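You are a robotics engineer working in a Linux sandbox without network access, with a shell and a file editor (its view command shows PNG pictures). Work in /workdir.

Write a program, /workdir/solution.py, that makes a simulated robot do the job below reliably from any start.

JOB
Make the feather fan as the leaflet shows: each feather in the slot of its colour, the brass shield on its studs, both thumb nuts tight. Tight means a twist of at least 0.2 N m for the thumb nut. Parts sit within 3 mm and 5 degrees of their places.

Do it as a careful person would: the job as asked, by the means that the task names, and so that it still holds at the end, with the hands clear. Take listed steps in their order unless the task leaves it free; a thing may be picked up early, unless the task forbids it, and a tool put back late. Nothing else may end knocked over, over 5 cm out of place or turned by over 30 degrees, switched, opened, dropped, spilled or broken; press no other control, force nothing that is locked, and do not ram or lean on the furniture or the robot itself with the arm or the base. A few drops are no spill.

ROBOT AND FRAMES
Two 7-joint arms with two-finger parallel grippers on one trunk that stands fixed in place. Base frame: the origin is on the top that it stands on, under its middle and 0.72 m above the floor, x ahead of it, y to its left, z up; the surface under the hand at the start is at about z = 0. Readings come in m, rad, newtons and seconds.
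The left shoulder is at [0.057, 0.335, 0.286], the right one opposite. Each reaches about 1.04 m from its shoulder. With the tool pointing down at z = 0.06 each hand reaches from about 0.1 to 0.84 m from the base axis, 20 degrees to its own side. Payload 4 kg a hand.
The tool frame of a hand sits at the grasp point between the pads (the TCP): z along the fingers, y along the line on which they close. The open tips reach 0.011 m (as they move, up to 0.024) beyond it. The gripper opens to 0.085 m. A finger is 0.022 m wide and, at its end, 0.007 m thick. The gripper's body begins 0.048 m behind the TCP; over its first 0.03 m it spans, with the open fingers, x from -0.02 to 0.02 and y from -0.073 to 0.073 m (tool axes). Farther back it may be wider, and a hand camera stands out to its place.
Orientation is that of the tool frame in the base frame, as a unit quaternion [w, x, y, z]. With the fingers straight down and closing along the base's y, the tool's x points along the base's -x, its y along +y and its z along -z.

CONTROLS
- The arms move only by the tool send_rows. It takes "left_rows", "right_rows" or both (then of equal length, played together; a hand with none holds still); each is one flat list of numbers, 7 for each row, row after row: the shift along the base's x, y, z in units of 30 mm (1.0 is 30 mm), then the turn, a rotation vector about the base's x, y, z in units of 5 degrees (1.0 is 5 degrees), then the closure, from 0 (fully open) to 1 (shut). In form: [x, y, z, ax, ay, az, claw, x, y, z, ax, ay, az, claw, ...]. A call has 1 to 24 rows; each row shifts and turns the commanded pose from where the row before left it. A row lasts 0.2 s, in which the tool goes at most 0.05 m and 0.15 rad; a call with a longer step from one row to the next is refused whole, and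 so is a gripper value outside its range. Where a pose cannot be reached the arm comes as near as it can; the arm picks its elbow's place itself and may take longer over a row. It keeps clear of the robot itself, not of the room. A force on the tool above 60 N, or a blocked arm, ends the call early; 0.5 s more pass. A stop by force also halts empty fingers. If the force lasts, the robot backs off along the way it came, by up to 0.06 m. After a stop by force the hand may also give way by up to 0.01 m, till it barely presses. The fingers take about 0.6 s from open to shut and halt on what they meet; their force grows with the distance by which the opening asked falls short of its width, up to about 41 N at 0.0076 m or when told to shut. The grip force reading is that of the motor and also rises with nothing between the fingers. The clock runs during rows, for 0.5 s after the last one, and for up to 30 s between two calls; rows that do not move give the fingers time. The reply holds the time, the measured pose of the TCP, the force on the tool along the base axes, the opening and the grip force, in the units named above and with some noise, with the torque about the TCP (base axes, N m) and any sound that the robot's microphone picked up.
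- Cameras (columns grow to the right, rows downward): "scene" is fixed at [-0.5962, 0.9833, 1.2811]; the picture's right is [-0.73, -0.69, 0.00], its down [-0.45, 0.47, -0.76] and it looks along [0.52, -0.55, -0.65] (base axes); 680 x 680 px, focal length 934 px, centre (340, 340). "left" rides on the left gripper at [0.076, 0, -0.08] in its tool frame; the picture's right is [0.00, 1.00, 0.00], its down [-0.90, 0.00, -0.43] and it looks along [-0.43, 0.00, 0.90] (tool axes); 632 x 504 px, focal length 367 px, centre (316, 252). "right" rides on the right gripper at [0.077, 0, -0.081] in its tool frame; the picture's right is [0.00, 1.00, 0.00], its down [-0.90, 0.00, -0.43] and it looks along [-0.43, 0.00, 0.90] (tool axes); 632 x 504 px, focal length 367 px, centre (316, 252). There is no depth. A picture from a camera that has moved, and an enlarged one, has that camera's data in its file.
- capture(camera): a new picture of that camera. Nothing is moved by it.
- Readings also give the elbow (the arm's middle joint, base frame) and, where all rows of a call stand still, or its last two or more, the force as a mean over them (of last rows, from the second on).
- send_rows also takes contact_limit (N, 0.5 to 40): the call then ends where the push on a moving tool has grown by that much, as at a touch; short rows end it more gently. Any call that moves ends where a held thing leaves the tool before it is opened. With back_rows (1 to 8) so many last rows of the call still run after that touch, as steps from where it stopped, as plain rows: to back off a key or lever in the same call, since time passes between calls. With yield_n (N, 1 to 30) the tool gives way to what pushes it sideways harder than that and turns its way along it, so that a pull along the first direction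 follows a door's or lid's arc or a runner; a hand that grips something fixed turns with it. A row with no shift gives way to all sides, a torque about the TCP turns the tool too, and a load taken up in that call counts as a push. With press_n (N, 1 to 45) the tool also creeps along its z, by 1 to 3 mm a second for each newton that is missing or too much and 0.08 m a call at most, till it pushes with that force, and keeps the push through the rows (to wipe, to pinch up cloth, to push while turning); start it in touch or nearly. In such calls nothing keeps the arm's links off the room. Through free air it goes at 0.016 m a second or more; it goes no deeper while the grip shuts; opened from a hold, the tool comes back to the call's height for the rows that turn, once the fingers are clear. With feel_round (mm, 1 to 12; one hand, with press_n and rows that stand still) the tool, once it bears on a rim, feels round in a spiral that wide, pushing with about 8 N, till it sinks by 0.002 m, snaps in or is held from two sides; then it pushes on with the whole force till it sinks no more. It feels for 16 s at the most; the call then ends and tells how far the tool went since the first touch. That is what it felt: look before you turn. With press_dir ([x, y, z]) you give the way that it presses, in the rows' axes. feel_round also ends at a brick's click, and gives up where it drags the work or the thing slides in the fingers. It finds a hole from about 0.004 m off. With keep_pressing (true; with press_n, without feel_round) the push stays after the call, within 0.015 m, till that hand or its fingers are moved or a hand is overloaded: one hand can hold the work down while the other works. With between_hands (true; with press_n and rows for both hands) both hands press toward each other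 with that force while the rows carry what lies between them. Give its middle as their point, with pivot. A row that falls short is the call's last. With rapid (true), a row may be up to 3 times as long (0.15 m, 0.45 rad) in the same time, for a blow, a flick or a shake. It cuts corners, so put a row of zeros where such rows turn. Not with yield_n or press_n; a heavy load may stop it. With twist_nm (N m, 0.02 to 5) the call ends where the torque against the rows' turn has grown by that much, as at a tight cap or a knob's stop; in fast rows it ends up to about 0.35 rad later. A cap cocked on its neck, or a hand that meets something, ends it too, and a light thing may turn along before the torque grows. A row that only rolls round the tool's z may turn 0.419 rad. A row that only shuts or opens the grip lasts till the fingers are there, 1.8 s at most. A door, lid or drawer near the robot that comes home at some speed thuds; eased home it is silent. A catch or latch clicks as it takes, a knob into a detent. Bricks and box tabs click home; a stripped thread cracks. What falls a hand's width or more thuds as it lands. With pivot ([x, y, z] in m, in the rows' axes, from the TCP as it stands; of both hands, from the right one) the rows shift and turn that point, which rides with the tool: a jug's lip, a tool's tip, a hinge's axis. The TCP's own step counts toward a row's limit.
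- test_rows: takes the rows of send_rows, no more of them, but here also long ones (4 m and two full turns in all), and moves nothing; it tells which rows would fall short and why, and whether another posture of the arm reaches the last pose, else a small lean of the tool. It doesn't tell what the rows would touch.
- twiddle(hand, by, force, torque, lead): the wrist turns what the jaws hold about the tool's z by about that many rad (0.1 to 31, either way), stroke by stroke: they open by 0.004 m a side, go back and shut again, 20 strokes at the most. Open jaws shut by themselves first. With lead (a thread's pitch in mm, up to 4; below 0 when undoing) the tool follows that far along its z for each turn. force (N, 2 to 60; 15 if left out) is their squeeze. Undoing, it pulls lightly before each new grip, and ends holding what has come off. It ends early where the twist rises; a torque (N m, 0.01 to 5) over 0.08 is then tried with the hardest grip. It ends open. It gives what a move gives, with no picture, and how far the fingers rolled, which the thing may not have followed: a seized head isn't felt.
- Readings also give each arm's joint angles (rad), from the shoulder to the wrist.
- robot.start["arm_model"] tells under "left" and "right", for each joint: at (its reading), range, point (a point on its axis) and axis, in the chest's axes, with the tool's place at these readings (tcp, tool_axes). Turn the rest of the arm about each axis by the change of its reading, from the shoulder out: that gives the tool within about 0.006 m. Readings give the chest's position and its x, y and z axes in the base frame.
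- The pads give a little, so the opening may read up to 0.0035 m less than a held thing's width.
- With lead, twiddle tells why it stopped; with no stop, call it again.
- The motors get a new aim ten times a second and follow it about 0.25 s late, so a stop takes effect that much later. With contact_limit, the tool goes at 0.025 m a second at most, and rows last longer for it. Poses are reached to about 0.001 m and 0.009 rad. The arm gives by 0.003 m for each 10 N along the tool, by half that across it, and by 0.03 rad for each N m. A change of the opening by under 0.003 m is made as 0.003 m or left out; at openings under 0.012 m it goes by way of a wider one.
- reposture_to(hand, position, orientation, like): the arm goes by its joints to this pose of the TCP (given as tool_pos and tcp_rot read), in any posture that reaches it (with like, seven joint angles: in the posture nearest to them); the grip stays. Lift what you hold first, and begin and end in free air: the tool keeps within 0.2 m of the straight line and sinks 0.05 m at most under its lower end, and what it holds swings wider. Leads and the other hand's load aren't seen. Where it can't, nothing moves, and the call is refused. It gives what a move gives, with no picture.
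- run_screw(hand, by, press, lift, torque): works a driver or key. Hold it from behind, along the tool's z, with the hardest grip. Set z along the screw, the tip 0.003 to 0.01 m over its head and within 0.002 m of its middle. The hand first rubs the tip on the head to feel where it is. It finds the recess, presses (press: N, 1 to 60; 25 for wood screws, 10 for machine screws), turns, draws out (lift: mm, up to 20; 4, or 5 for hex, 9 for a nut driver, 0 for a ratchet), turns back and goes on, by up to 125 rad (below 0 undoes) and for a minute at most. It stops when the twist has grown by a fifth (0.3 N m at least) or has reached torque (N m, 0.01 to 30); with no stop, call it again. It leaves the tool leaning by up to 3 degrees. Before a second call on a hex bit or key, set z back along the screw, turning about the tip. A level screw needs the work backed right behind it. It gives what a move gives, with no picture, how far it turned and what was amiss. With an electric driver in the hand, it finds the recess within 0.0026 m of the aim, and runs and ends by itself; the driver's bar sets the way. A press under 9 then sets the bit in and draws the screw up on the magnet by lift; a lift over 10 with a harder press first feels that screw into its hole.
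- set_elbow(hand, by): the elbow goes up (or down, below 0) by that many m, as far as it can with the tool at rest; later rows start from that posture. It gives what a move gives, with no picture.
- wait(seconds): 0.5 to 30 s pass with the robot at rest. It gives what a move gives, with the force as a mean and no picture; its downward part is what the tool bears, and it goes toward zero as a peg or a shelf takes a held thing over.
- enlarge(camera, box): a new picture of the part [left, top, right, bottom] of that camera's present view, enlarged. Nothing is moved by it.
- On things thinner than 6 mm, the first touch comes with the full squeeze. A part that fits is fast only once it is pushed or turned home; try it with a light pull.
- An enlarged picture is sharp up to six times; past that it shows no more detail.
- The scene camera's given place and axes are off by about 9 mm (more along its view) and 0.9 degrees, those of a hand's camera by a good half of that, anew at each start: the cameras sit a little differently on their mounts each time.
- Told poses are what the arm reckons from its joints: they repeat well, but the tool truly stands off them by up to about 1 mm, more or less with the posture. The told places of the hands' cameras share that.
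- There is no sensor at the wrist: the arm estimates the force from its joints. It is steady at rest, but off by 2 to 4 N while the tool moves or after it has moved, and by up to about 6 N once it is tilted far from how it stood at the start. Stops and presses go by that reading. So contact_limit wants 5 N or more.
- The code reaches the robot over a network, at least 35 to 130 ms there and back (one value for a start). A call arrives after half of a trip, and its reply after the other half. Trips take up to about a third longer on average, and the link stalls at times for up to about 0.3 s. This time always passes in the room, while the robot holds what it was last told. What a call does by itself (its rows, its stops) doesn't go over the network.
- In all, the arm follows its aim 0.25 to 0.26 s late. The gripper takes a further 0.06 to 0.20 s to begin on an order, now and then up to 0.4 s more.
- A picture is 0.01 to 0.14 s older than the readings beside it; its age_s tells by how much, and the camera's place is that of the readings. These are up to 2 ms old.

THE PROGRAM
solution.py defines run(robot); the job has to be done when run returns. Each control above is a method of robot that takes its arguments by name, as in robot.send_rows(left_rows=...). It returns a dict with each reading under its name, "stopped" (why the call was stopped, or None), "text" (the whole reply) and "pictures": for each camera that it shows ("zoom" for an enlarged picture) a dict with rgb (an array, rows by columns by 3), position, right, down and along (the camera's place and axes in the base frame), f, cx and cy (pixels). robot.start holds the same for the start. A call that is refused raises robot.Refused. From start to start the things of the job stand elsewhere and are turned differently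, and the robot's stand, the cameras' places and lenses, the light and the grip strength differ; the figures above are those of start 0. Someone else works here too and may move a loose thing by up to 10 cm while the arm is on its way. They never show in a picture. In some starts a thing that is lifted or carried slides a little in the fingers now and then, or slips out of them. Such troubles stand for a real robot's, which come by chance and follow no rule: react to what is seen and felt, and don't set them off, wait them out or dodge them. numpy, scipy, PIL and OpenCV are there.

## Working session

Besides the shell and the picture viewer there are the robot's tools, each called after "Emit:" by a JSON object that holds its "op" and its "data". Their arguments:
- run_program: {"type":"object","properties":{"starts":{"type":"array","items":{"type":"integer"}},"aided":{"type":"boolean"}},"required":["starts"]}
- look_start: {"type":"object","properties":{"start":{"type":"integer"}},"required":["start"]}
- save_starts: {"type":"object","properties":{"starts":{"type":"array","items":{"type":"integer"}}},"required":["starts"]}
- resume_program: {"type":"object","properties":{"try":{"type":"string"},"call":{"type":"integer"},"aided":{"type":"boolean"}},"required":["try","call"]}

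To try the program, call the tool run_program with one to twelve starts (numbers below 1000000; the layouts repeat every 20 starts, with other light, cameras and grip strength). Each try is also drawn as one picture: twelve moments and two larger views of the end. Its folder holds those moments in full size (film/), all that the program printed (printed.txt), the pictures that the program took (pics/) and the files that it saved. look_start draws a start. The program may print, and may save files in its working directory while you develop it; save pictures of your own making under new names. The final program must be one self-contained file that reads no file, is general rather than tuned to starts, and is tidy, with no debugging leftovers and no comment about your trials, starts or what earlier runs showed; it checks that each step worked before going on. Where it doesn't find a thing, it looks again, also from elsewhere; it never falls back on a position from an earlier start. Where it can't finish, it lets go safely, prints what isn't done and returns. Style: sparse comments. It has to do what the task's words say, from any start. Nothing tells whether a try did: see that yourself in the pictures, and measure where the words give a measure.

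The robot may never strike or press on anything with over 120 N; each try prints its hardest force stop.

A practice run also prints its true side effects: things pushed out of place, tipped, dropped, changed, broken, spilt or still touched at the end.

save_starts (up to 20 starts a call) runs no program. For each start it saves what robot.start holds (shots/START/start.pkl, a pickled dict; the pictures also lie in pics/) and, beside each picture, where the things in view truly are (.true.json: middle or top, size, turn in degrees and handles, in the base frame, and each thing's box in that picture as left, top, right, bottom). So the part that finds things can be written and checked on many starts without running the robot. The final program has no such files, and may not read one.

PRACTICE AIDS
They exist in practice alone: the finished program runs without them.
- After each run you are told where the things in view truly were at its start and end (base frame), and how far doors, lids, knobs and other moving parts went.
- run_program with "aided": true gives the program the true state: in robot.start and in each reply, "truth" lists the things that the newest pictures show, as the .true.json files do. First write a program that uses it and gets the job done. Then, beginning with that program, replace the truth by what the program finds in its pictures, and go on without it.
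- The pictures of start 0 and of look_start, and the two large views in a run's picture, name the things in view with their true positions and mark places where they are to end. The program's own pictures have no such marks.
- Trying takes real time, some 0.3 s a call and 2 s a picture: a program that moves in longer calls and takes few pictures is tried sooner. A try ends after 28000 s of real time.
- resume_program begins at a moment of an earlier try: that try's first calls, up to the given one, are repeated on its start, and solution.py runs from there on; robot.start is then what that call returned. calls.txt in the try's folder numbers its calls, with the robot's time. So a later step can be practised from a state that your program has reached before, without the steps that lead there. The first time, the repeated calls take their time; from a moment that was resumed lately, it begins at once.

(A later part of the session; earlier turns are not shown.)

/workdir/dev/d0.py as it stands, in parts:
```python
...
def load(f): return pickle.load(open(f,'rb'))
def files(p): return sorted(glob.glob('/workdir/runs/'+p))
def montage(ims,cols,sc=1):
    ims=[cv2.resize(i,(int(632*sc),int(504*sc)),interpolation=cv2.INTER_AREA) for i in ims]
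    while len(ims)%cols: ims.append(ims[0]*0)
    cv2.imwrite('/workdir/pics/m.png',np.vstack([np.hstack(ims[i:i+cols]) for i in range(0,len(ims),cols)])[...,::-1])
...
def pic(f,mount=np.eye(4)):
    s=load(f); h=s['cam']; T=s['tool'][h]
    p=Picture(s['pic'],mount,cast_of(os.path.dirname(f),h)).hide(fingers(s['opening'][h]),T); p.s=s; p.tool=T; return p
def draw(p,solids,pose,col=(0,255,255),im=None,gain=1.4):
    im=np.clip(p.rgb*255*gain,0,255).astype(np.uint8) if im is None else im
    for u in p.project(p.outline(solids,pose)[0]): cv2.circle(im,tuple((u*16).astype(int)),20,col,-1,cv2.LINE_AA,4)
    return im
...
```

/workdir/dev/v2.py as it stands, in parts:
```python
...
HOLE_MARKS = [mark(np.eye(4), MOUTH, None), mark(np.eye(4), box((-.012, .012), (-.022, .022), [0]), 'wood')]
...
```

```bash
cd /workdir; cat dev/x0.py dev/x4.py dev/d0.py dev/c3.py dev/c10.py dev/fake.py dev/sh.py
```

```text
import pickle, time
np.set_printoptions(precision=4, suppress=True, linewidth=200)
debug=print
class Exp:
    cols=0
    def __init__(P, robot):
        P.robot = robot; P.rig = rig = Rig(robot); P.n = 0
        P.foot=shift(.31,.085); P.shield=shift(.209,-.29,.017); P.nuts=[shift(.215,y,.022) for y in (.27,.34)]
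        P.holes=[Socket(shift(x,y,RACK),holds=c) for x,y,c in [(.3,.265,'brown'),(.3,.327,'red'),(.3,.389,'red'),(.38,.295,'brown'),(.38,.357,'green'),(.38,.419,'green'),(.3,-.235,'blue'),(.3,-.297,'yellow'),(.3,-.359,'blue'),(.38,-.265,'yellow'),(.38,-.327,'white')]]
        P.rows=[[Socket(P.foot@on_arch(x,a),c,a) for a,c in r.items()] for x,r in ROWS]
        P.backdrop=np.vstack([rod((.53+.17*t,-.6,.265*t),(.53+.17*t,.6,.265*t),.025,36) for t in np.linspace(0,1,10)])
        P.parked={}
        for h in HANDS:
            q,m=rig.postures(h,[P.park_pose(h)],P.fixed()); el=rig.arms[h].forward(q)[1][:,3,2]
            P.parked[h]=q[np.argmax(m*3+2*el-.1*np.abs(q[:,[0,2]]).sum(1))]
    def park_pose(P,h): return shift(.34,.52*SIDE[h],.34)@pointing(-90*SIDE[h],25)
    def fixed(P):
        return np.vstack([MAST,P.backdrop]+[rod((*a.point[0][:2],0),(*a.point[0][:2],.29),.052,10) for a in P.rig.arms.values()][:P.cols]+[placed(T,s) for T,s in [(P.foot,FOOT_SHAPE),(P.shield,SHIELD_SHAPE)]+[(n,NUT_SHAPE) for n in P.nuts]+[(s.pose,RACK_SHAPE) for s in P.holes] if T is not None])
    def world(P):
        return np.vstack([P.fixed()]+[placed(s.feather_pose(),FEATHER[s.holds]) for s in P.holes+sum(P.rows,[]) if s.holds])
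    def park(P,h):
        if norm(P.rig.pose(h)[:3,3]-P.park_pose(h)[:3,3])>.01: P.go(h,[P.park_pose(h)])
    def go(P,h,path):
        t=P.rig.state['clock']; P.rig.travel(h,path,P.world()); s=P.rig.state
        print('go',h,s[h+'_joint angles'],'%.1f -> %.1f'%(t,s['clock']),s['stopped'] or '')
    def shot(P,cam,tag,at=None,size=None,info=None):
        if at is None: r=P.robot.capture(camera=cam)
        else:
            C=P.rig.pose(cam)@CAMERA; d=apply(inv(C),at); u,v=367*d[:2]/d[2]+[316,252]; w=max(53,367*size/d[2]/2)
            u=np.clip(u,w,632-w); v=np.clip(v,.8*w,504-.8*w)
            r=P.robot.enlarge(camera=cam,box=[int(u-w),int(v-.8*w),int(u+w),int(v+.8*w)])
        p=list(r['pictures'].values())[0]
        pickle.dump(dict(pic=p,cam=cam,tool={h:P.rig.pose(h) for h in HANDS},opening={h:P.rig.opening(h) for h in HANDS},truth=r.get('truth'),info=info),open(f'shot_{P.n:03d}_{tag}.pkl','wb')); P.n+=1
        return r.get('truth')
    def tell(P,h,tag,T=None):
        s=P.rig.state; Q=P.rig.pose(h)
        e='' if T is None else ('err',(Q[:3,3]-T[:3,3])*1000,np.degrees(Rot.from_matrix(Q[:3,:3]@T[:3,:3].T).as_rotvec()).round(1))
        print(' ',tag,'t',s['clock'],'p',Q[:3,3],*e,'F',s[h+'_force'],'M',s[h+'_ft_torque'],'open',s[h+'_opening'],s[h+'_grasp_force'],(s['stopped'] or '')[:70])
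def tr(truth,name): print('   truth',[(t['centre'],t['yaw'],t['tilt']) for t in truth or [] if name in t['name']])

def near(truth,colour,T):
    c=apply(T,[0,0,(LENGTH[colour]-TANG)/2]); ts=[t for t in truth or [] if t['name']==colour+' feather']
    if not ts: return 'unseen'
    t=min(ts,key=lambda t:norm(t['centre']-c))
    return 'd=%s yaw %s tilt %s'%((T[:3,:3].T@(t['centre']-c)*1000).round(1),t['yaw'],t['tilt'])
def view(target,heading,tilt,dist):
    R=pointing(heading,tilt); return shift(*target)@R@frame(CAMERA[:3,:3])@shift(z=-dist)@inv(CAMERA)
def run(robot):
    P=Exp(robot); rig=P.rig; t0=time.time()
    top=apply(P.foot,[.03,0,.075])
    for h,ys,views in (('right',(-.38,-.2),((0,10),(0,-22),(45,0))),('left',(.42,.26),((0,10),(0,-22),(90,0),(180,5)))):
        for y in ys:
            P.go(h,[shift(.25,y,.26)@pointing(0,0)]); P.shot(h,'survey_'+h)
        for hd,tl in views:
            P.go(h,[view(top,hd,tl,.23)]); P.shot(h,'cal_'+h,top,.26)
        if h=='right': P.park(h)
    pl=Planner(rig,P.fixed(),P.parked); slots=sum(P.rows,[])
    for row in P.rows:
        for src,dst,h,g in pl.plan(P.holes,row,slots):
            o=OTHER[h]; c=src.holds; G=feather_grasp(*g)
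            print('##',c,src.pose[:2,3],'->',dst.angle if dst.colour else dst.pose[:2,3],h,g,'real %.0f'%(time.time()-t0))
            if norm(rig.pose(o)[:3,3]-P.park_pose(o)[:3,3])>.01: P.park(o); rig.grip(o,.085)
            off,over,home,back=path=feather_path(src.pose,G)
            if abs(rig.opening(h)-GRASP_OPENING)>.003: rig.grip(h,GRASP_OPENING)
            P.go(h,[off,back,home,over]); info=dict(colour=c,grasp=g,src=src.pose,dst=dst.pose,angle=dst.angle,slot=dst.colour)
            print('   rack',near(P.shot(h,'pick',apply(src.pose,[0,0,.01]),.1,info),c,src.pose))
            rig.glide(h,back,home,step=.01); rig.grip(h,0); P.tell(h,'grip',home); H=inv(rig.pose(h))@src.pose
            rig.glide(h,over,off,step=.008)
            print('   lift',near(P.shot(h,'lift',apply(rig.pose(h)@H,[0,0,-.008]),.05,info),c,rig.pose(h)@H),rig.opening(h))
            src.holds=None; rig.load[h]=placed(inv(G),np.vstack([FEATHER[c],rod((0,0,-.017),(0,0,0),.004,4)]))
            off,over,home,back=path=feather_path(dst.pose,G)
            P.go(h,[off,over,home,back])
            print('   off ',near(P.shot(h,'off',dst.pose[:3,3],.2,info),c,rig.pose(h)@H),rig.opening(h))
            rig.glide(h,over,step=.012); P.shot(o,'side',apply(dst.pose,[0,0,.03]),.14,info)
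            print('   over',near(P.shot(h,'over',dst.pose[:3,3],.11,info),c,rig.pose(h)@H),rig.opening(h))
            for dx,dy in ((0,0),(-2,0),(2,0),(0,2),(0,-2),(-4,0),(4,0)):
                at=lambda u:dst.pose@shift(dx/1000,dy/1000,u)@inv(H)
                if dx or dy: rig.glide(h,at(TANG+.004))
                ok=rig.glide(h,at(TANG-.005),step=.0012,contact_limit=6) and rig.glide(h,at(-.0005),step=.003,contact_limit=7)
                u=(inv(dst.pose)@rig.pose(h)@H)[2,3]; P.tell(h,'in %d %d u=%.1f'%(dx,dy,u*1000),at(0))
                if u<.0025: break
                P.shot(h,'miss',dst.pose[:3,3],.07,info); rig.glide(h,at(TANG+.004))
            else:
                print('FAILED'); P.shot('scene','fail'); P.shot(o,'fail'); P.shot(h,'fail'); return
            rig.grip(h,RELEASE_OPENING); rig.glide(h,back,off,step=.008); rig.load[h]=None; dst.holds=c
            truth=P.shot(h,'done',dst.pose[:3,3],.16,info)
            for s in [dst]+[s for s in row if s.holds and s is not dst and abs(s.angle-dst.angle)<20 and dst.colour]: print('   done',s.angle,near(truth,s.holds,s.pose))
    truth=P.shot('scene','end')
    for s in slots: print('END',s.angle,near(truth,s.holds,s.pose))
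    print('real',time.time()-t0)
    rest(P,robot)
    truth=P.shot('scene','end')
    for s in slots: print('END',s.angle,near(truth,s.holds,s.pose))
    print('real',time.time()-t0)

def where(truth,name,near):
    ts=[t for t in truth or [] if name in t['name']]
    return min(ts,key=lambda t:norm(t['centre']-near)) if ts else None
def rest(P,robot):
    rig=P.rig; var=int(abs(robot.start['left_joint angles'][0])*1000)%4; print('variant',var)
    P.park('right'); rig.grip('right',.085); h='left'
    G=shift(z=.009)@pointing(-30,8)@shift(z=-.0235)
    S=P.shield; path=[shift(.04,.05,.1)@S@G,shift(z=.035)@S@G,S@G]
    P.go(h,path); rig.grip(h,.06); tr(P.shot(h,'shield_off'),'shield'); P.shot(h,'shield_offz',S[:3,3],.22); rig.grip(h,.04)
    rig.glide(h,path[1]); tr(P.shot(h,'shield_near',S[:3,3],.2),'shield'); rig.glide(h,path[2],contact_limit=8); P.tell(h,'at',S@G)
    rig.grip(h,0); P.tell(h,'gripped',S@G); tr(P.shot(h,'shield_grip'),'shield')
    if rig.opening(h)<.012: return
    rig.glide(h,path[1],path[0]); P.tell(h,'lifted'); tr(P.shot(h,'shield_lift'),'shield')
    P.shield=None; rig.load[h]=placed(inv(G),SHIELD_SHAPE)
    S=P.foot@shift(-.032,0,MARBLE); path=[shift(-.03,0,.07)@S@G,shift(z=.021)@S@G,S@G]
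    P.go(h,path); tr(P.shot(h,'shield_off2'),'shield')
    rig.glide(h,path[1]); P.tell(h,'hover',path[1]); tr(P.shot(h,'shield_hover'),'shield'); P.shot('right','shield_side',S[:3,3],.2)
    rig.glide(h,shift(z=.011)@S@G,step=.001,contact_limit=6); P.tell(h,'entered',S@G)
    rig.glide(h,S@G,step=.002,contact_limit=6); P.tell(h,'down',S@G); P.shot(h,'shield_down')
    if norm(rig.pose(h)[:3,3]-(S@G)[:3,3])>.004:
        rig.send(h,[np.zeros(6)]*2,press_n=8,feel_round=4,press_dir=[0,0,-1]); print(rig.state['text'][:300]); P.tell(h,'felt',S@G)
        if norm(rig.pose(h)[:3,3]-(S@G)[:3,3])>.005: return
    rig.grip(h,.04); rig.glide(h,path[0]); rig.load[h]=None; P.shield=S; tr(P.shot(h,'shield_done'),'shield')
    P.park('left'); rig.grip('left',.085); h='right'
    for k in (0,1):
        N=P.nuts[k]; hold=lambda hd:shift(z=-.0075)@pointing(hd,8)@shift(z=-.023); G=hold((30,75)[k])
        path=[shift(.01,-.05,.09)@N@G,shift(z=.03)@N@G,N@G]
        P.go(h,path); rig.grip(h,.05); tr(P.shot(h,'nut_off',N[:3,3],.2),'nut')
        rig.glide(h,path[1]); tr(P.shot(h,'nut_near',N[:3,3],.08),'nut'); rig.glide(h,path[2]); P.tell(h,'at',N@G)
        rig.grip(h,0); P.tell(h,'gripped',N@G); tr(P.shot(h,'nut_grip',N[:3,3],.08),'nut')
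        if rig.opening(h)<.012: return
        rig.glide(h,path[1],path[0]); P.nuts[k]=None; rig.load[h]=placed(inv(G),NUT_SHAPE)
        G=hold(30); N=P.foot@shift(*STUDS[k][:2],STUD_TOP+.013); path=[shift(-.01,0,.03)@N@G,shift(z=.003)@N@G,N@G]
        P.go(h,path+[N@hold(a) for a in (40,0,-40)]); P.shot(h,'nut_off2',N[:3,3],.12)
        rig.glide(h,shift(.0015*(var%2),.0015*(var%2)*k)@path[1]); P.tell(h,'hover',path[1]); tr(P.shot(h,'nut_hover',N[:3,3],.08),'nut'); P.shot('left','nut_side',N[:3,3],.05)
        rig.send(h,[np.zeros(6)]*2,press_n=8,feel_round=4,press_dir=[0,0,-1]); print(rig.state['text'][:300]); P.tell(h,'felt',N@G)
        tr(P.shot('left','nut_side',N[:3,3],.05),'nut')
        if rig.pose(h)[2,3]>(N@G)[2,3]-.004: return
        C=rig.pose(h)@inv(G)
        rig.glide(h,*[C@hold(a) for a in range(23,-41,-7)]); P.tell(h,'first')
        rig.grip(h,.034); C=shift(z=.0475-C[2,3])@C
        rig.glide(h,*[C@hold(a) for a in range(-40,41,20)]); P.tell(h,'back',C@hold(40))
        n=6 if var>1 else 10; shut=1-.0235/.085; wide=1-.034/.085
        def rows(here,steps):
            out=[]
            for T,c in steps:
                out+=[*((T[:3,3]-here[:3,3])/.03),*(Rot.from_matrix(T[:3,:3]@here[:3,:3].T).as_rotvec()/np.radians(5)),c]; here=T
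            return [float(v) for v in out]
        for i in range(45):
            A=np.linspace(40,-40,n+1)
            if i%3==0: print('   q',rig.joints(h),rig.state['right_elbow'])
            if rig.arms[h].ease(rig.joints(h))<.5:
                up=shift(-.01,0,.035)@C@hold(40); rig.load[h]=None; rig.glide(h,up); P.go(h,[up]+[C@hold(a) for a in (40,0,-40)]); rig.glide(h,C@hold(40))
            rig.glide(h,C@hold(40)) if norm(rig.pose(h)[:3,3]-(C@hold(40))[:3,3])>.0012 else None
            here=rig.pose(h); st=[(here,shut)]+[(C@hold(a),shut) for a in A[1:]]
            rig.state=robot.send_rows(right_rows=rows(here,st),twist_nm=.3,**(dict(rapid=True) if var>1 else {})); rig.claw[h]=shut
            P.tell(h,'stroke %d'%i,C@hold(-40))
            if rig.state['stopped']:
                rig.send(h,[np.zeros(6)]*3); P.tell(h,'still'); tr(P.shot('left','nut_side',N[:3,3],.05),'nut')
            here=rig.pose(h); a=np.degrees(np.arctan2(-here[0,1],here[1,1])); stopped=rig.state['stopped']
            st=[(here,wide)]+[(C@hold(b),wide) for b in np.linspace(a,40,6)[1:]]
            rig.state=robot.send_rows(right_rows=rows(here,st),rapid=True); rig.claw[h]=wide
            if stopped:
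                P.tell(h,'open',C@hold(40))
                if i>20: break
        for i in range(2):
            rig.grip(h,0); rig.send(h,[np.zeros(6)]*3); P.tell(h,'hard')
            rig.glide(h,*[C@hold(a) for a in np.arange(39,20,-1.)],twist_nm=.35); P.tell(h,'tight',C@hold(40)); rig.send(h,[np.zeros(6)]*3); P.tell(h,'still')
            rig.grip(h,.034); rig.send(h,[np.zeros(6)]*3); P.tell(h,'free'); rig.glide(h,C@hold(40))
        rig.glide(h,path[0]); rig.load[h]=None; tr(P.shot(h,'nut_done',N[:3,3],.08),'nut'); P.shot('left','nut_end',N[:3,3],.05)
    P.park(h)
import os; os.environ['OMP_NUM_THREADS']='1';os.environ['OPENBLAS_NUM_THREADS']='1'
import pickle,glob,sys,time
def use(*fs):
    for f in fs: exec(compile(open('/workdir/dev/'+f).read(),f,'exec'),globals())
use('k1.py','w1.py')
np.set_printoptions(precision=3,suppress=True,linewidth=200)
def load(f): return pickle.load(open(f,'rb'))
def files(p): return sorted(glob.glob('/workdir/runs/'+p))
def montage(ims,cols,sc=1):
    ims=[cv2.resize(i,(int(632*sc),int(504*sc)),interpolation=cv2.INTER_AREA) for i in ims]
    while len(ims)%cols: ims.append(ims[0]*0)
    cv2.imwrite('/workdir/pics/m.png',np.vstack([np.hstack(ims[i:i+cols]) for i in range(0,len(ims),cols)])[...,::-1])
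use('v1.py','v2.py')
from functools import cache
@cache
def cast_of(d,h):
    fs=sorted(glob.glob(d+'/shot_*survey_'+h+'.pkl')) or sorted(glob.glob(d+'/shot_*lying*.pkl'))
    return colour_cast(load(fs[0])['pic']['rgb'])
def pic(f,mount=np.eye(4)):
    s=load(f); h=s['cam']; T=s['tool'][h]
    p=Picture(s['pic'],mount,cast_of(os.path.dirname(f),h)).hide(fingers(s['opening'][h]),T); p.s=s; p.tool=T; return p
def draw(p,solids,pose,col=(0,255,255),im=None,gain=1.4):
    im=np.clip(p.rgb*255*gain,0,255).astype(np.uint8) if im is None else im
    for u in p.project(p.outline(solids,pose)[0]): cv2.circle(im,tuple((u*16).astype(int)),20,col,-1,cv2.LINE_AA,4)
    return im
def vec(T): return np.r_[T[:3,3]*1000,np.degrees(Rot.from_matrix(T[:3,:3]).as_rotvec())]
from d0 import *
M={}; ims=[]; t0=time.time()
for d in files('01[56]_*'):
  for h in HANDS:
    fs=sorted(glob.glob(d+'/shot_*cal_'+h+'.pkl'))
    if len(fs)<3: continue
    ps=[pic(f) for f in fs]; F0=shift(.31,.085); obs=[]; sn=[]
    for p in ps:
        F,seen=align([p],DOTS,F0,(5,5,4,1,1,1),F0@shift(.03,0,.075)); obs.append(p.project(apply(F,DOT_CENTRES))); sn.append(seen.mean())
        if len(ims)<12: ims.append(draw(p,DOTS+SLOT_MARKS,F))
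    def res(x):
        F=F0@nudge(np.r_[x[6:9],0,0,x[9]]); r=[]
        for p,o in zip(ps,obs): p.pose=p.told@nudge(x[:6]); r.append((p.project(apply(F,DOT_CENTRES))-o)/p.f*230)
        return np.r_[np.ravel(r),x[:3]*30,x[3:6]*20,x[8]*2000]
    o=least_squares(res,np.zeros(10),x_scale=.01); x=o.x; M[d,h]=nudge(x[:6])
    print(d[-11:],h[0],'mount',vec(M[d,h]).round(2),'foot',(x[6:9]*1000).round(2),'%.2f'%np.degrees(x[9]),'rms %.3f'%np.sqrt(np.mean(o.fun[:-7]**2)),np.round(sn,2))
pickle.dump(M,open('mounts.pkl','wb')); montage(ims,4,.7); print(time.time()-t0)
from d0 import *
M=load('mounts.pkl'); area=[(.1,-.6),(.6,.6)]
for d in files('01[56]_*'):
    if (d,'left') not in M or d.endswith('4') and not d.endswith('14'): continue
    fs=sorted(glob.glob(d+'/shot_*survey*')); raw=[pic(f) for f in fs]; ps=[pic(f,M[d,load(f)['cam']]) for f in fs]
    t=time.time(); s,F=find_foot(raw[3:],area); print(d[-11:],'foot %.2f'%s,vec(F).round(1)[[0,1,5]],'%.1f'%(time.time()-t),end=' ')
    t=time.time(); print('shield',[('%.2f'%s,vec(F).round()[[0,1,5]].tolist()) for s,F in find_shield(ps,area,[.0195])][:2],'%.1f'%(time.time()-t),end=' ')
    t=time.time(); print('nuts',[('%.2f'%s,vec(F).round()[:2].tolist()) for s,F in find_nuts(ps,area,[.022])][:3],'%.1f'%(time.time()-t)); t=time.time()
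    if d.endswith(('16_start14','16_start5')):
      for c in LENGTH: print('   ',c,[('%.2f'%s,vec(F).round()[:2].tolist()) for s,F in find_standing(ps,area,c)])
      print(time.time()-t)
"""Kinematic stand-in for the robot, to dry-run motion code offline."""
import os; os.environ['OMP_NUM_THREADS']='1';os.environ['OPENBLAS_NUM_THREADS']='1'
import sys,pickle,numpy as np
sys.path.insert(0,'/workdir'); import solution as S
class Fake:
    class Refused(Exception): pass
    def __init__(s,n):
        s.start=pickle.load(open(f'/workdir/shots/{n}/start.pkl','rb')); s.A={h:S.Arm(s.start,h) for h in S.HANDS}
        s.q={h:np.array(s.start[h+'_joint angles']) for h in S.HANDS}; s.o={h:.085 for h in S.HANDS}; s.t=0; s.ease=9
    def read(s):
        r=dict(clock=round(s.t,1),stopped=None,text='')
        for h in S.HANDS:
            T=s.A[h].forward(s.q[h])[0][0]; x,y,z,w=S.Rot.from_matrix(T[:3,:3]).as_quat()
            r.update({h+'_tool_pos':T[:3,3],h+'_tcp_rot':[w,x,y,z],h+'_opening':s.o[h],h+'_joint angles':s.q[h].round(2).tolist(),h+'_force':[0,0,0],h+'_ft_torque':[0,0,0],h+'_grasp_force':0,h+'_elbow':[0,0,0]})
            r[h+'_joint angles']=s.q[h].round(3).tolist()
        return r
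    def reposture_to(s,hand,position,orientation,like):
        s.t+=np.abs(like-s.q[hand]).max()/.33+.5; s.q[hand]=np.array(like); return s.read()
    def send_rows(s,**k):
        for h in S.HANDS:
            for r in np.reshape(k.get(h+'_rows',[]),(-1,7)):
                T=s.A[h].forward(s.q[h])[0][0]; T[:3,3]+=r[:3]*.03; T[:3,:3]=S.Rot.from_rotvec(r[3:6]*np.radians(5)).as_matrix()@T[:3,:3]
                s.q[h]=s.A[h].inverse(T,s.q[h])[0][0]; s.o[h]=max(.012,.085*(1-r[6])); s.t+=.2
                if s.A[h].ease(s.q[h])<.6: print('LOW EASE',h,s.q[h].round(2))
        s.t+=.6
        if k.get('feel_round'):
            T=s.A[h].forward(s.q[h])[0][0]; T[2,3]-=.0105; s.q[h]=s.A[h].inverse(T,s.q[h])[0][0]
        return s.read()
    def wait(s,seconds): s.t+=seconds; return s.read()
    def capture(s,**k): return dict(pictures={'x':None})
    enlarge=capture
if __name__=='__main__':
    os.makedirs('/tmp/f',exist_ok=True); os.chdir('/tmp/f'); S.run(Fake(int(sys.argv[1])))
import sys,pickle,glob,cv2,numpy as np
cols=int(sys.argv[1]); sc=float(sys.argv[2]); fs=[f for p in sys.argv[3:] for f in sorted(glob.glob(p))]
ims=[]
for f in fs:
    im=cv2.resize(pickle.load(open(f,'rb'))['pic']['rgb'],(int(632*sc),int(504*sc)),interpolation=cv2.INTER_AREA).copy()
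    cv2.putText(im,f.split('/')[-2][4:]+' '+f.split('/')[-1][5:-4],(3,14),0,.45,(0,255,255),1); ims.append(im)
while len(ims)%cols: ims.append(ims[0]*0)
cv2.imwrite('/workdir/pics/m.png',np.vstack([np.hstack(ims[i:i+cols]) for i in range(0,len(ims),cols)])[...,::-1])
```

View /workdir/start0/pics/000_scene.png

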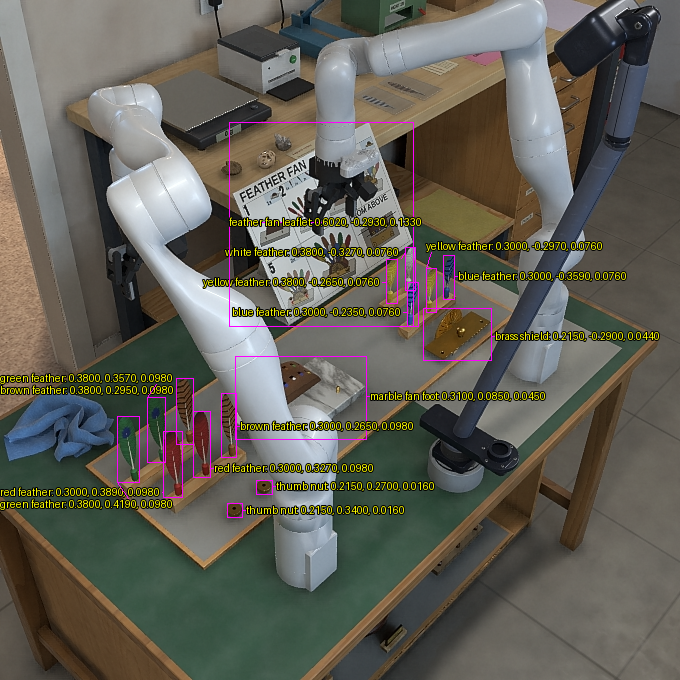

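```bash
cd /workdir; ls runs; ls runs/017_start*/*.pkl | sed 's/.*017_//' | sed 's/shot_[0-9]*_//' | sort | uniq -c | awk '{printf "%s %s; ",$1,$2}'; echo; cat dev/x5.py | head -60
cd dev; python - <<'E'
from d0 import *
fs=[f for f in files('016_start[45]/shot_*over.pkl') if load(f)['info']['slot'] is None]
print(fs); montage([load(f)['pic']['rgb'] for f in fs[:6]],3,.7)
E
```

```text
002_start1
003_start0
004_start2
005_start2
006_start2
007_start2
008_start2
009_start2
010_start3
011_start3
012_start3
013_start3
014_start3
015_start1
015_start4
015_start5
015_start6
016_start1
016_start10
016_start11
016_start12
016_start13
016_start14
016_start15
016_start4
016_start5
016_start7
016_start8
016_start9
017_start1
017_start10
017_start11
017_start12
017_start14
017_start4
017_start5
017_start7
017_start8
017_start9
9 lying_r.pkl; 6 start1/held_end.pkl; 6 start1/lying.pkl; 5 start1/lying_r.pkl; 6 start10/held_end.pkl; 6 start10/lying.pkl; 5 start10/lying_r.pkl; 6 start11/held_end.pkl; 6 start11/lying.pkl; 5 start11/lying_r.pkl; 6 start12/held_end.pkl; 6 start12/lying.pkl; 5 start12/lying_r.pkl; 6 start14/held_end.pkl; 6 start14/lying.pkl; 5 start14/lying_r.pkl; 6 start4/held_end.pkl; 6 start4/lying.pkl; 5 start4/lying_r.pkl; 6 start5/held_end.pkl; 6 start5/lying.pkl; 5 start5/lying_r.pkl; 6 start7/held_end.pkl; 6 start7/lying.pkl; 5 start7/lying_r.pkl; 5 start8/held_end.pkl; 6 start8/lying.pkl; 6 start8/lying_r.pkl; 6 start9/held_end.pkl; 6 start9/lying.pkl; 5 start9/lying_r.pkl; 

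def run(robot):
    P=Exp(robot); rig=P.rig; t0=time.time(); var=int(abs(robot.start['left_joint angles'][0])*1000)
    P.park('right'); h='left'; rng=np.random.default_rng(var)
    for n,(k,g) in enumerate(((3,(195,30)),(4,(195,30)),(5,(-105,42)),(0,(195,30)),(1,(195,30)),(2,(-105,42)))):
        src=P.holes[k]; c=src.holds; e=(.011,.0135)[(var+n)%2]; flat=(var//2+n)%3==0
        G=shift(z=.025)@pointing(*g)@shift(.011,0,e-.025)
        off,over,home,back=feather_path(src.pose,G); rig.grip(h,GRASP_OPENING)
        P.go(h,[off,back,home,over]); rig.glide(h,back,home,step=.01); rig.grip(h,0); H=inv(rig.pose(h))@src.pose; t1=rig.state['clock']
        print('##',c,g,'e',e,'flat',flat,'grip',rig.state[h+'_grasp_force'])
        last=[np.zeros(3)]
        def look(tag,save=False):
            truth=P.shot(h,'held_'+tag) if save else robot.capture(camera=h).get('truth')
            F=rig.pose(h)@H; m=apply(F,[0,0,(LENGTH[c]-TANG)/2]); ts=[t for t in truth or [] if t['name']==c+' feather']
            if not ts: print('  ',tag,'unseen',rig.opening(h)); return
            t=min(ts,key=lambda t:norm(t['centre']-m)); d=rig.pose(h)[:3,:3].T@(t['centre']-m)*1000
            print('  ',tag,'t=%.1f'%(rig.state['clock']-t1),'tool d',d.round(1),'yaw',t['yaw'],'tilt',t['tilt'],'open',rig.opening(h),rig.state[h+'_grasp_force'],'<<<' if norm(d-last[0])>1.9 else '',(rig.state['stopped'] or '')[:90]); last[0]=d
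        rig.glide(h,shift(z=.012)@home,step=.006); look('part'); rig.glide(h,shift(z=.05)@home,step=.008); look('lift')
        src.holds=None
        if rig.opening(h)>.009:
            high=shift(z=.19)@home; spot=shift(.36+.02*(n%2),-.03-.02*n,.14)@G
            rig.glide(h,high,step=.03); look('high'); rig.glide(h,shift(z=.08)@spot,spot,step=.03); look('spot')
            if flat and rig.opening(h)>.001:
                spot=shift(y=.02*n,z=.03)@spot@turn(Y,-28); rig.glide(h,spot); look('flat')
            for i in range(16):
                if rig.opening(h)<.001: break
                if i%4<2: rig.glide(h,shift(y=.04*(1-i%2))@spot,step=.005); look('move')
                else: rig.state=robot.wait(seconds=2.3); look('wait')
            if rig.opening(h)>.001:
                look('end',True)
                rig.glide(h,shift(*rng.uniform((.24,-.17,.04),(.44,-.06,.12)))@G,step=.03); look('drop')
        rig.grip(h,.06); rig.glide(h,shift(z=.1)@rig.pose(h),step=.03)
        P.go(h,[shift(.3,-.1,.26)@pointing(180,0)]); tr(P.shot(h,'lying'),c); P.shot('right','lying_r')
    print('real',time.time()-t0)
[]Traceback (most recent call last):
  File "<stdin>", line 3, in <module>
  File "/workdir/dev/d0.py", line 12, in montage
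    cv2.imwrite('/workdir/pics/m.png',np.vstack([np.hstack(ims[i:i+cols]) for i in range(0,len(ims),cols)])[...,::-1])
                                      ~~~~~~~~~^^^^^^^^^^^^^^^^^^^^^^^^^^^^^^^^^^^^^^^^^^^^^^^^^^^^^^^^^^^^
    return _nx.concatenate(arrs, 0, dtype=dtype, casting=casting)
           ~~~~~~~~~~~~~~~^^^^^^^^^^^^^^^^^^^^^^^^^^^^^^^^^^^^^^^
ValueError: need at least one array to concatenate
```

View /workdir/pics/m.png

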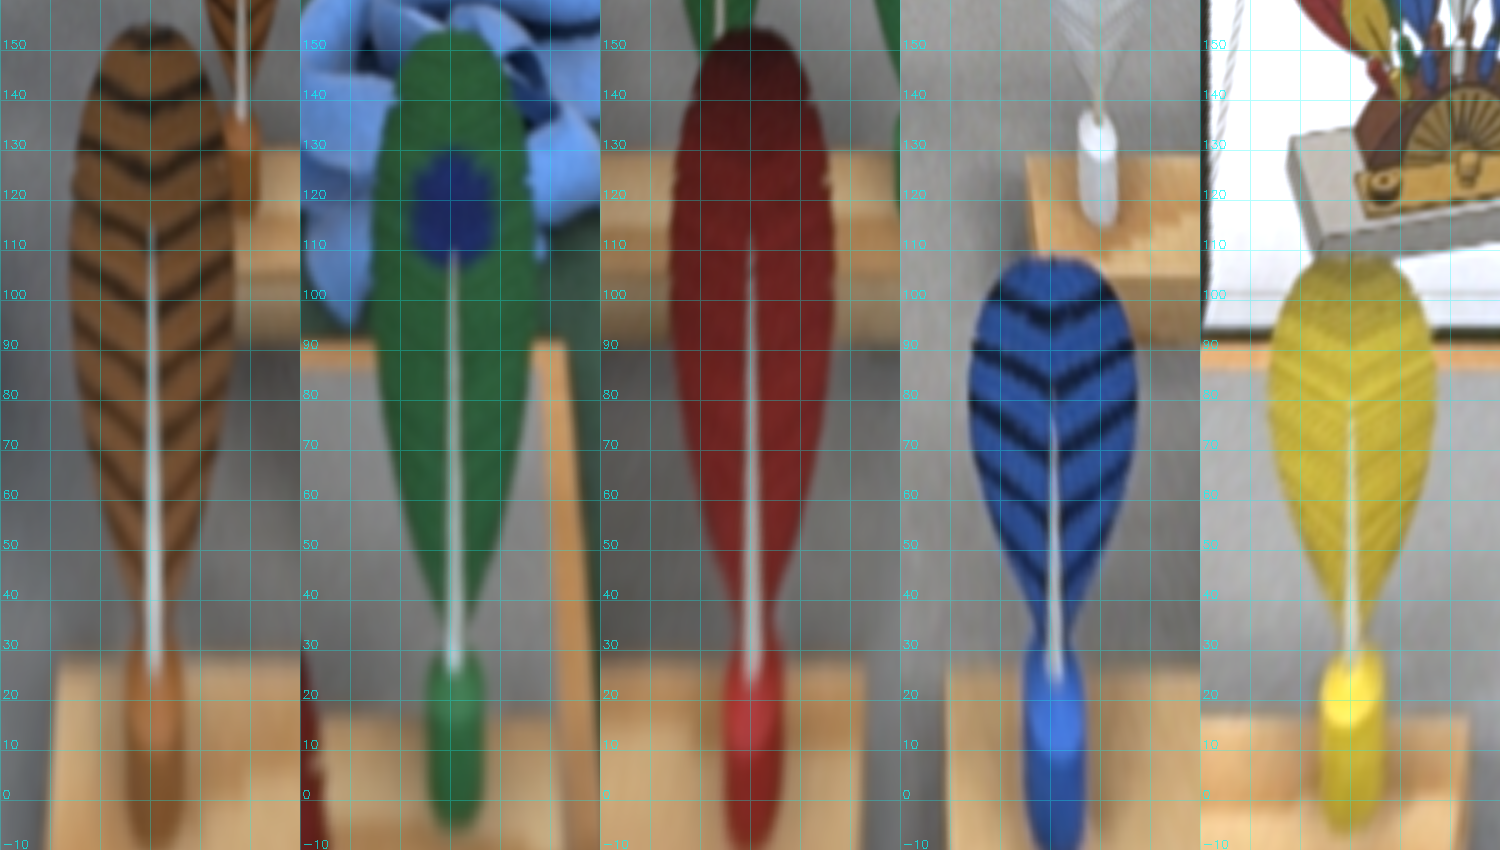

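```bash
cd /workdir/dev; python - <<'E'
from d0 import *
M=load('mounts.pkl')
fs=[f for f in files('01[56]_*/shot_*over.pkl') if load(f)['info']['slot'] is None]
print(len(fs),[f[14:] for f in fs[:9]]); ims=[]
for f in fs[::3][:6]:
    p=pic(f,M[os.path.dirname(f),load(f)['cam']]); ims.append(draw(p,HOLE_MARKS,p.s['info']['dst'],gain=1.1))
montage(ims,3,.8)
E
```

```text
Traceback (most recent call last):
  File "<stdin>", line 3, in <module>
TypeError: 'NoneType' object is not subscriptable
```

View /workdir/pics/m.png

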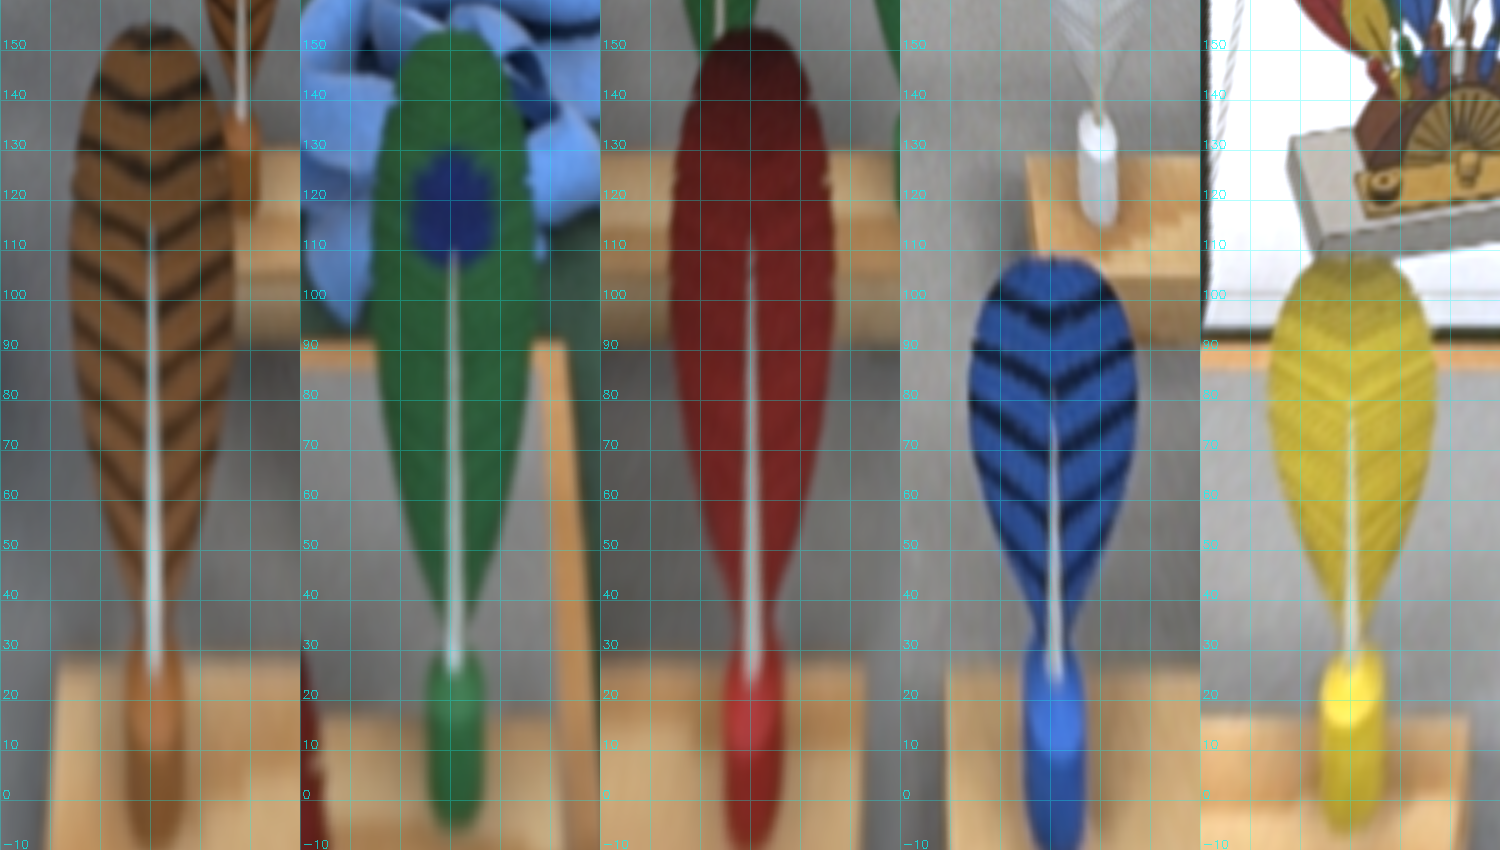

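```bash
cd /workdir/dev; python - <<'E'
from d0 import *
M=load('mounts.pkl')
fs=[f for f in files('01[56]_*/shot_*_over.pkl') if (load(f)['info'] or {'slot':1})['slot'] is None and (os.path.dirname(f),load(f)['cam']) in M]
print(len(fs),[f[14:] for f in fs[:9]]); ims=[]
for f in fs[::3][:6]:
    p=pic(f,M[os.path.dirname(f),load(f)['cam']]); ims.append(draw(p,HOLE_MARKS,p.s['info']['dst'],gain=1.1))
montage(ims,3,.7)
E
```

```text
13 ['015_start5/shot_044_over.pkl', '015_start6/shot_044_over.pkl', '015_start6/shot_054_over.pkl', '015_start6/shot_069_over.pkl', '016_start1/shot_051_over.pkl', '016_start1/shot_063_over.pkl', '016_start13/shot_051_over.pkl', '016_start13/shot_063_over.pkl', '016_start13/shot_081_over.pkl']
```

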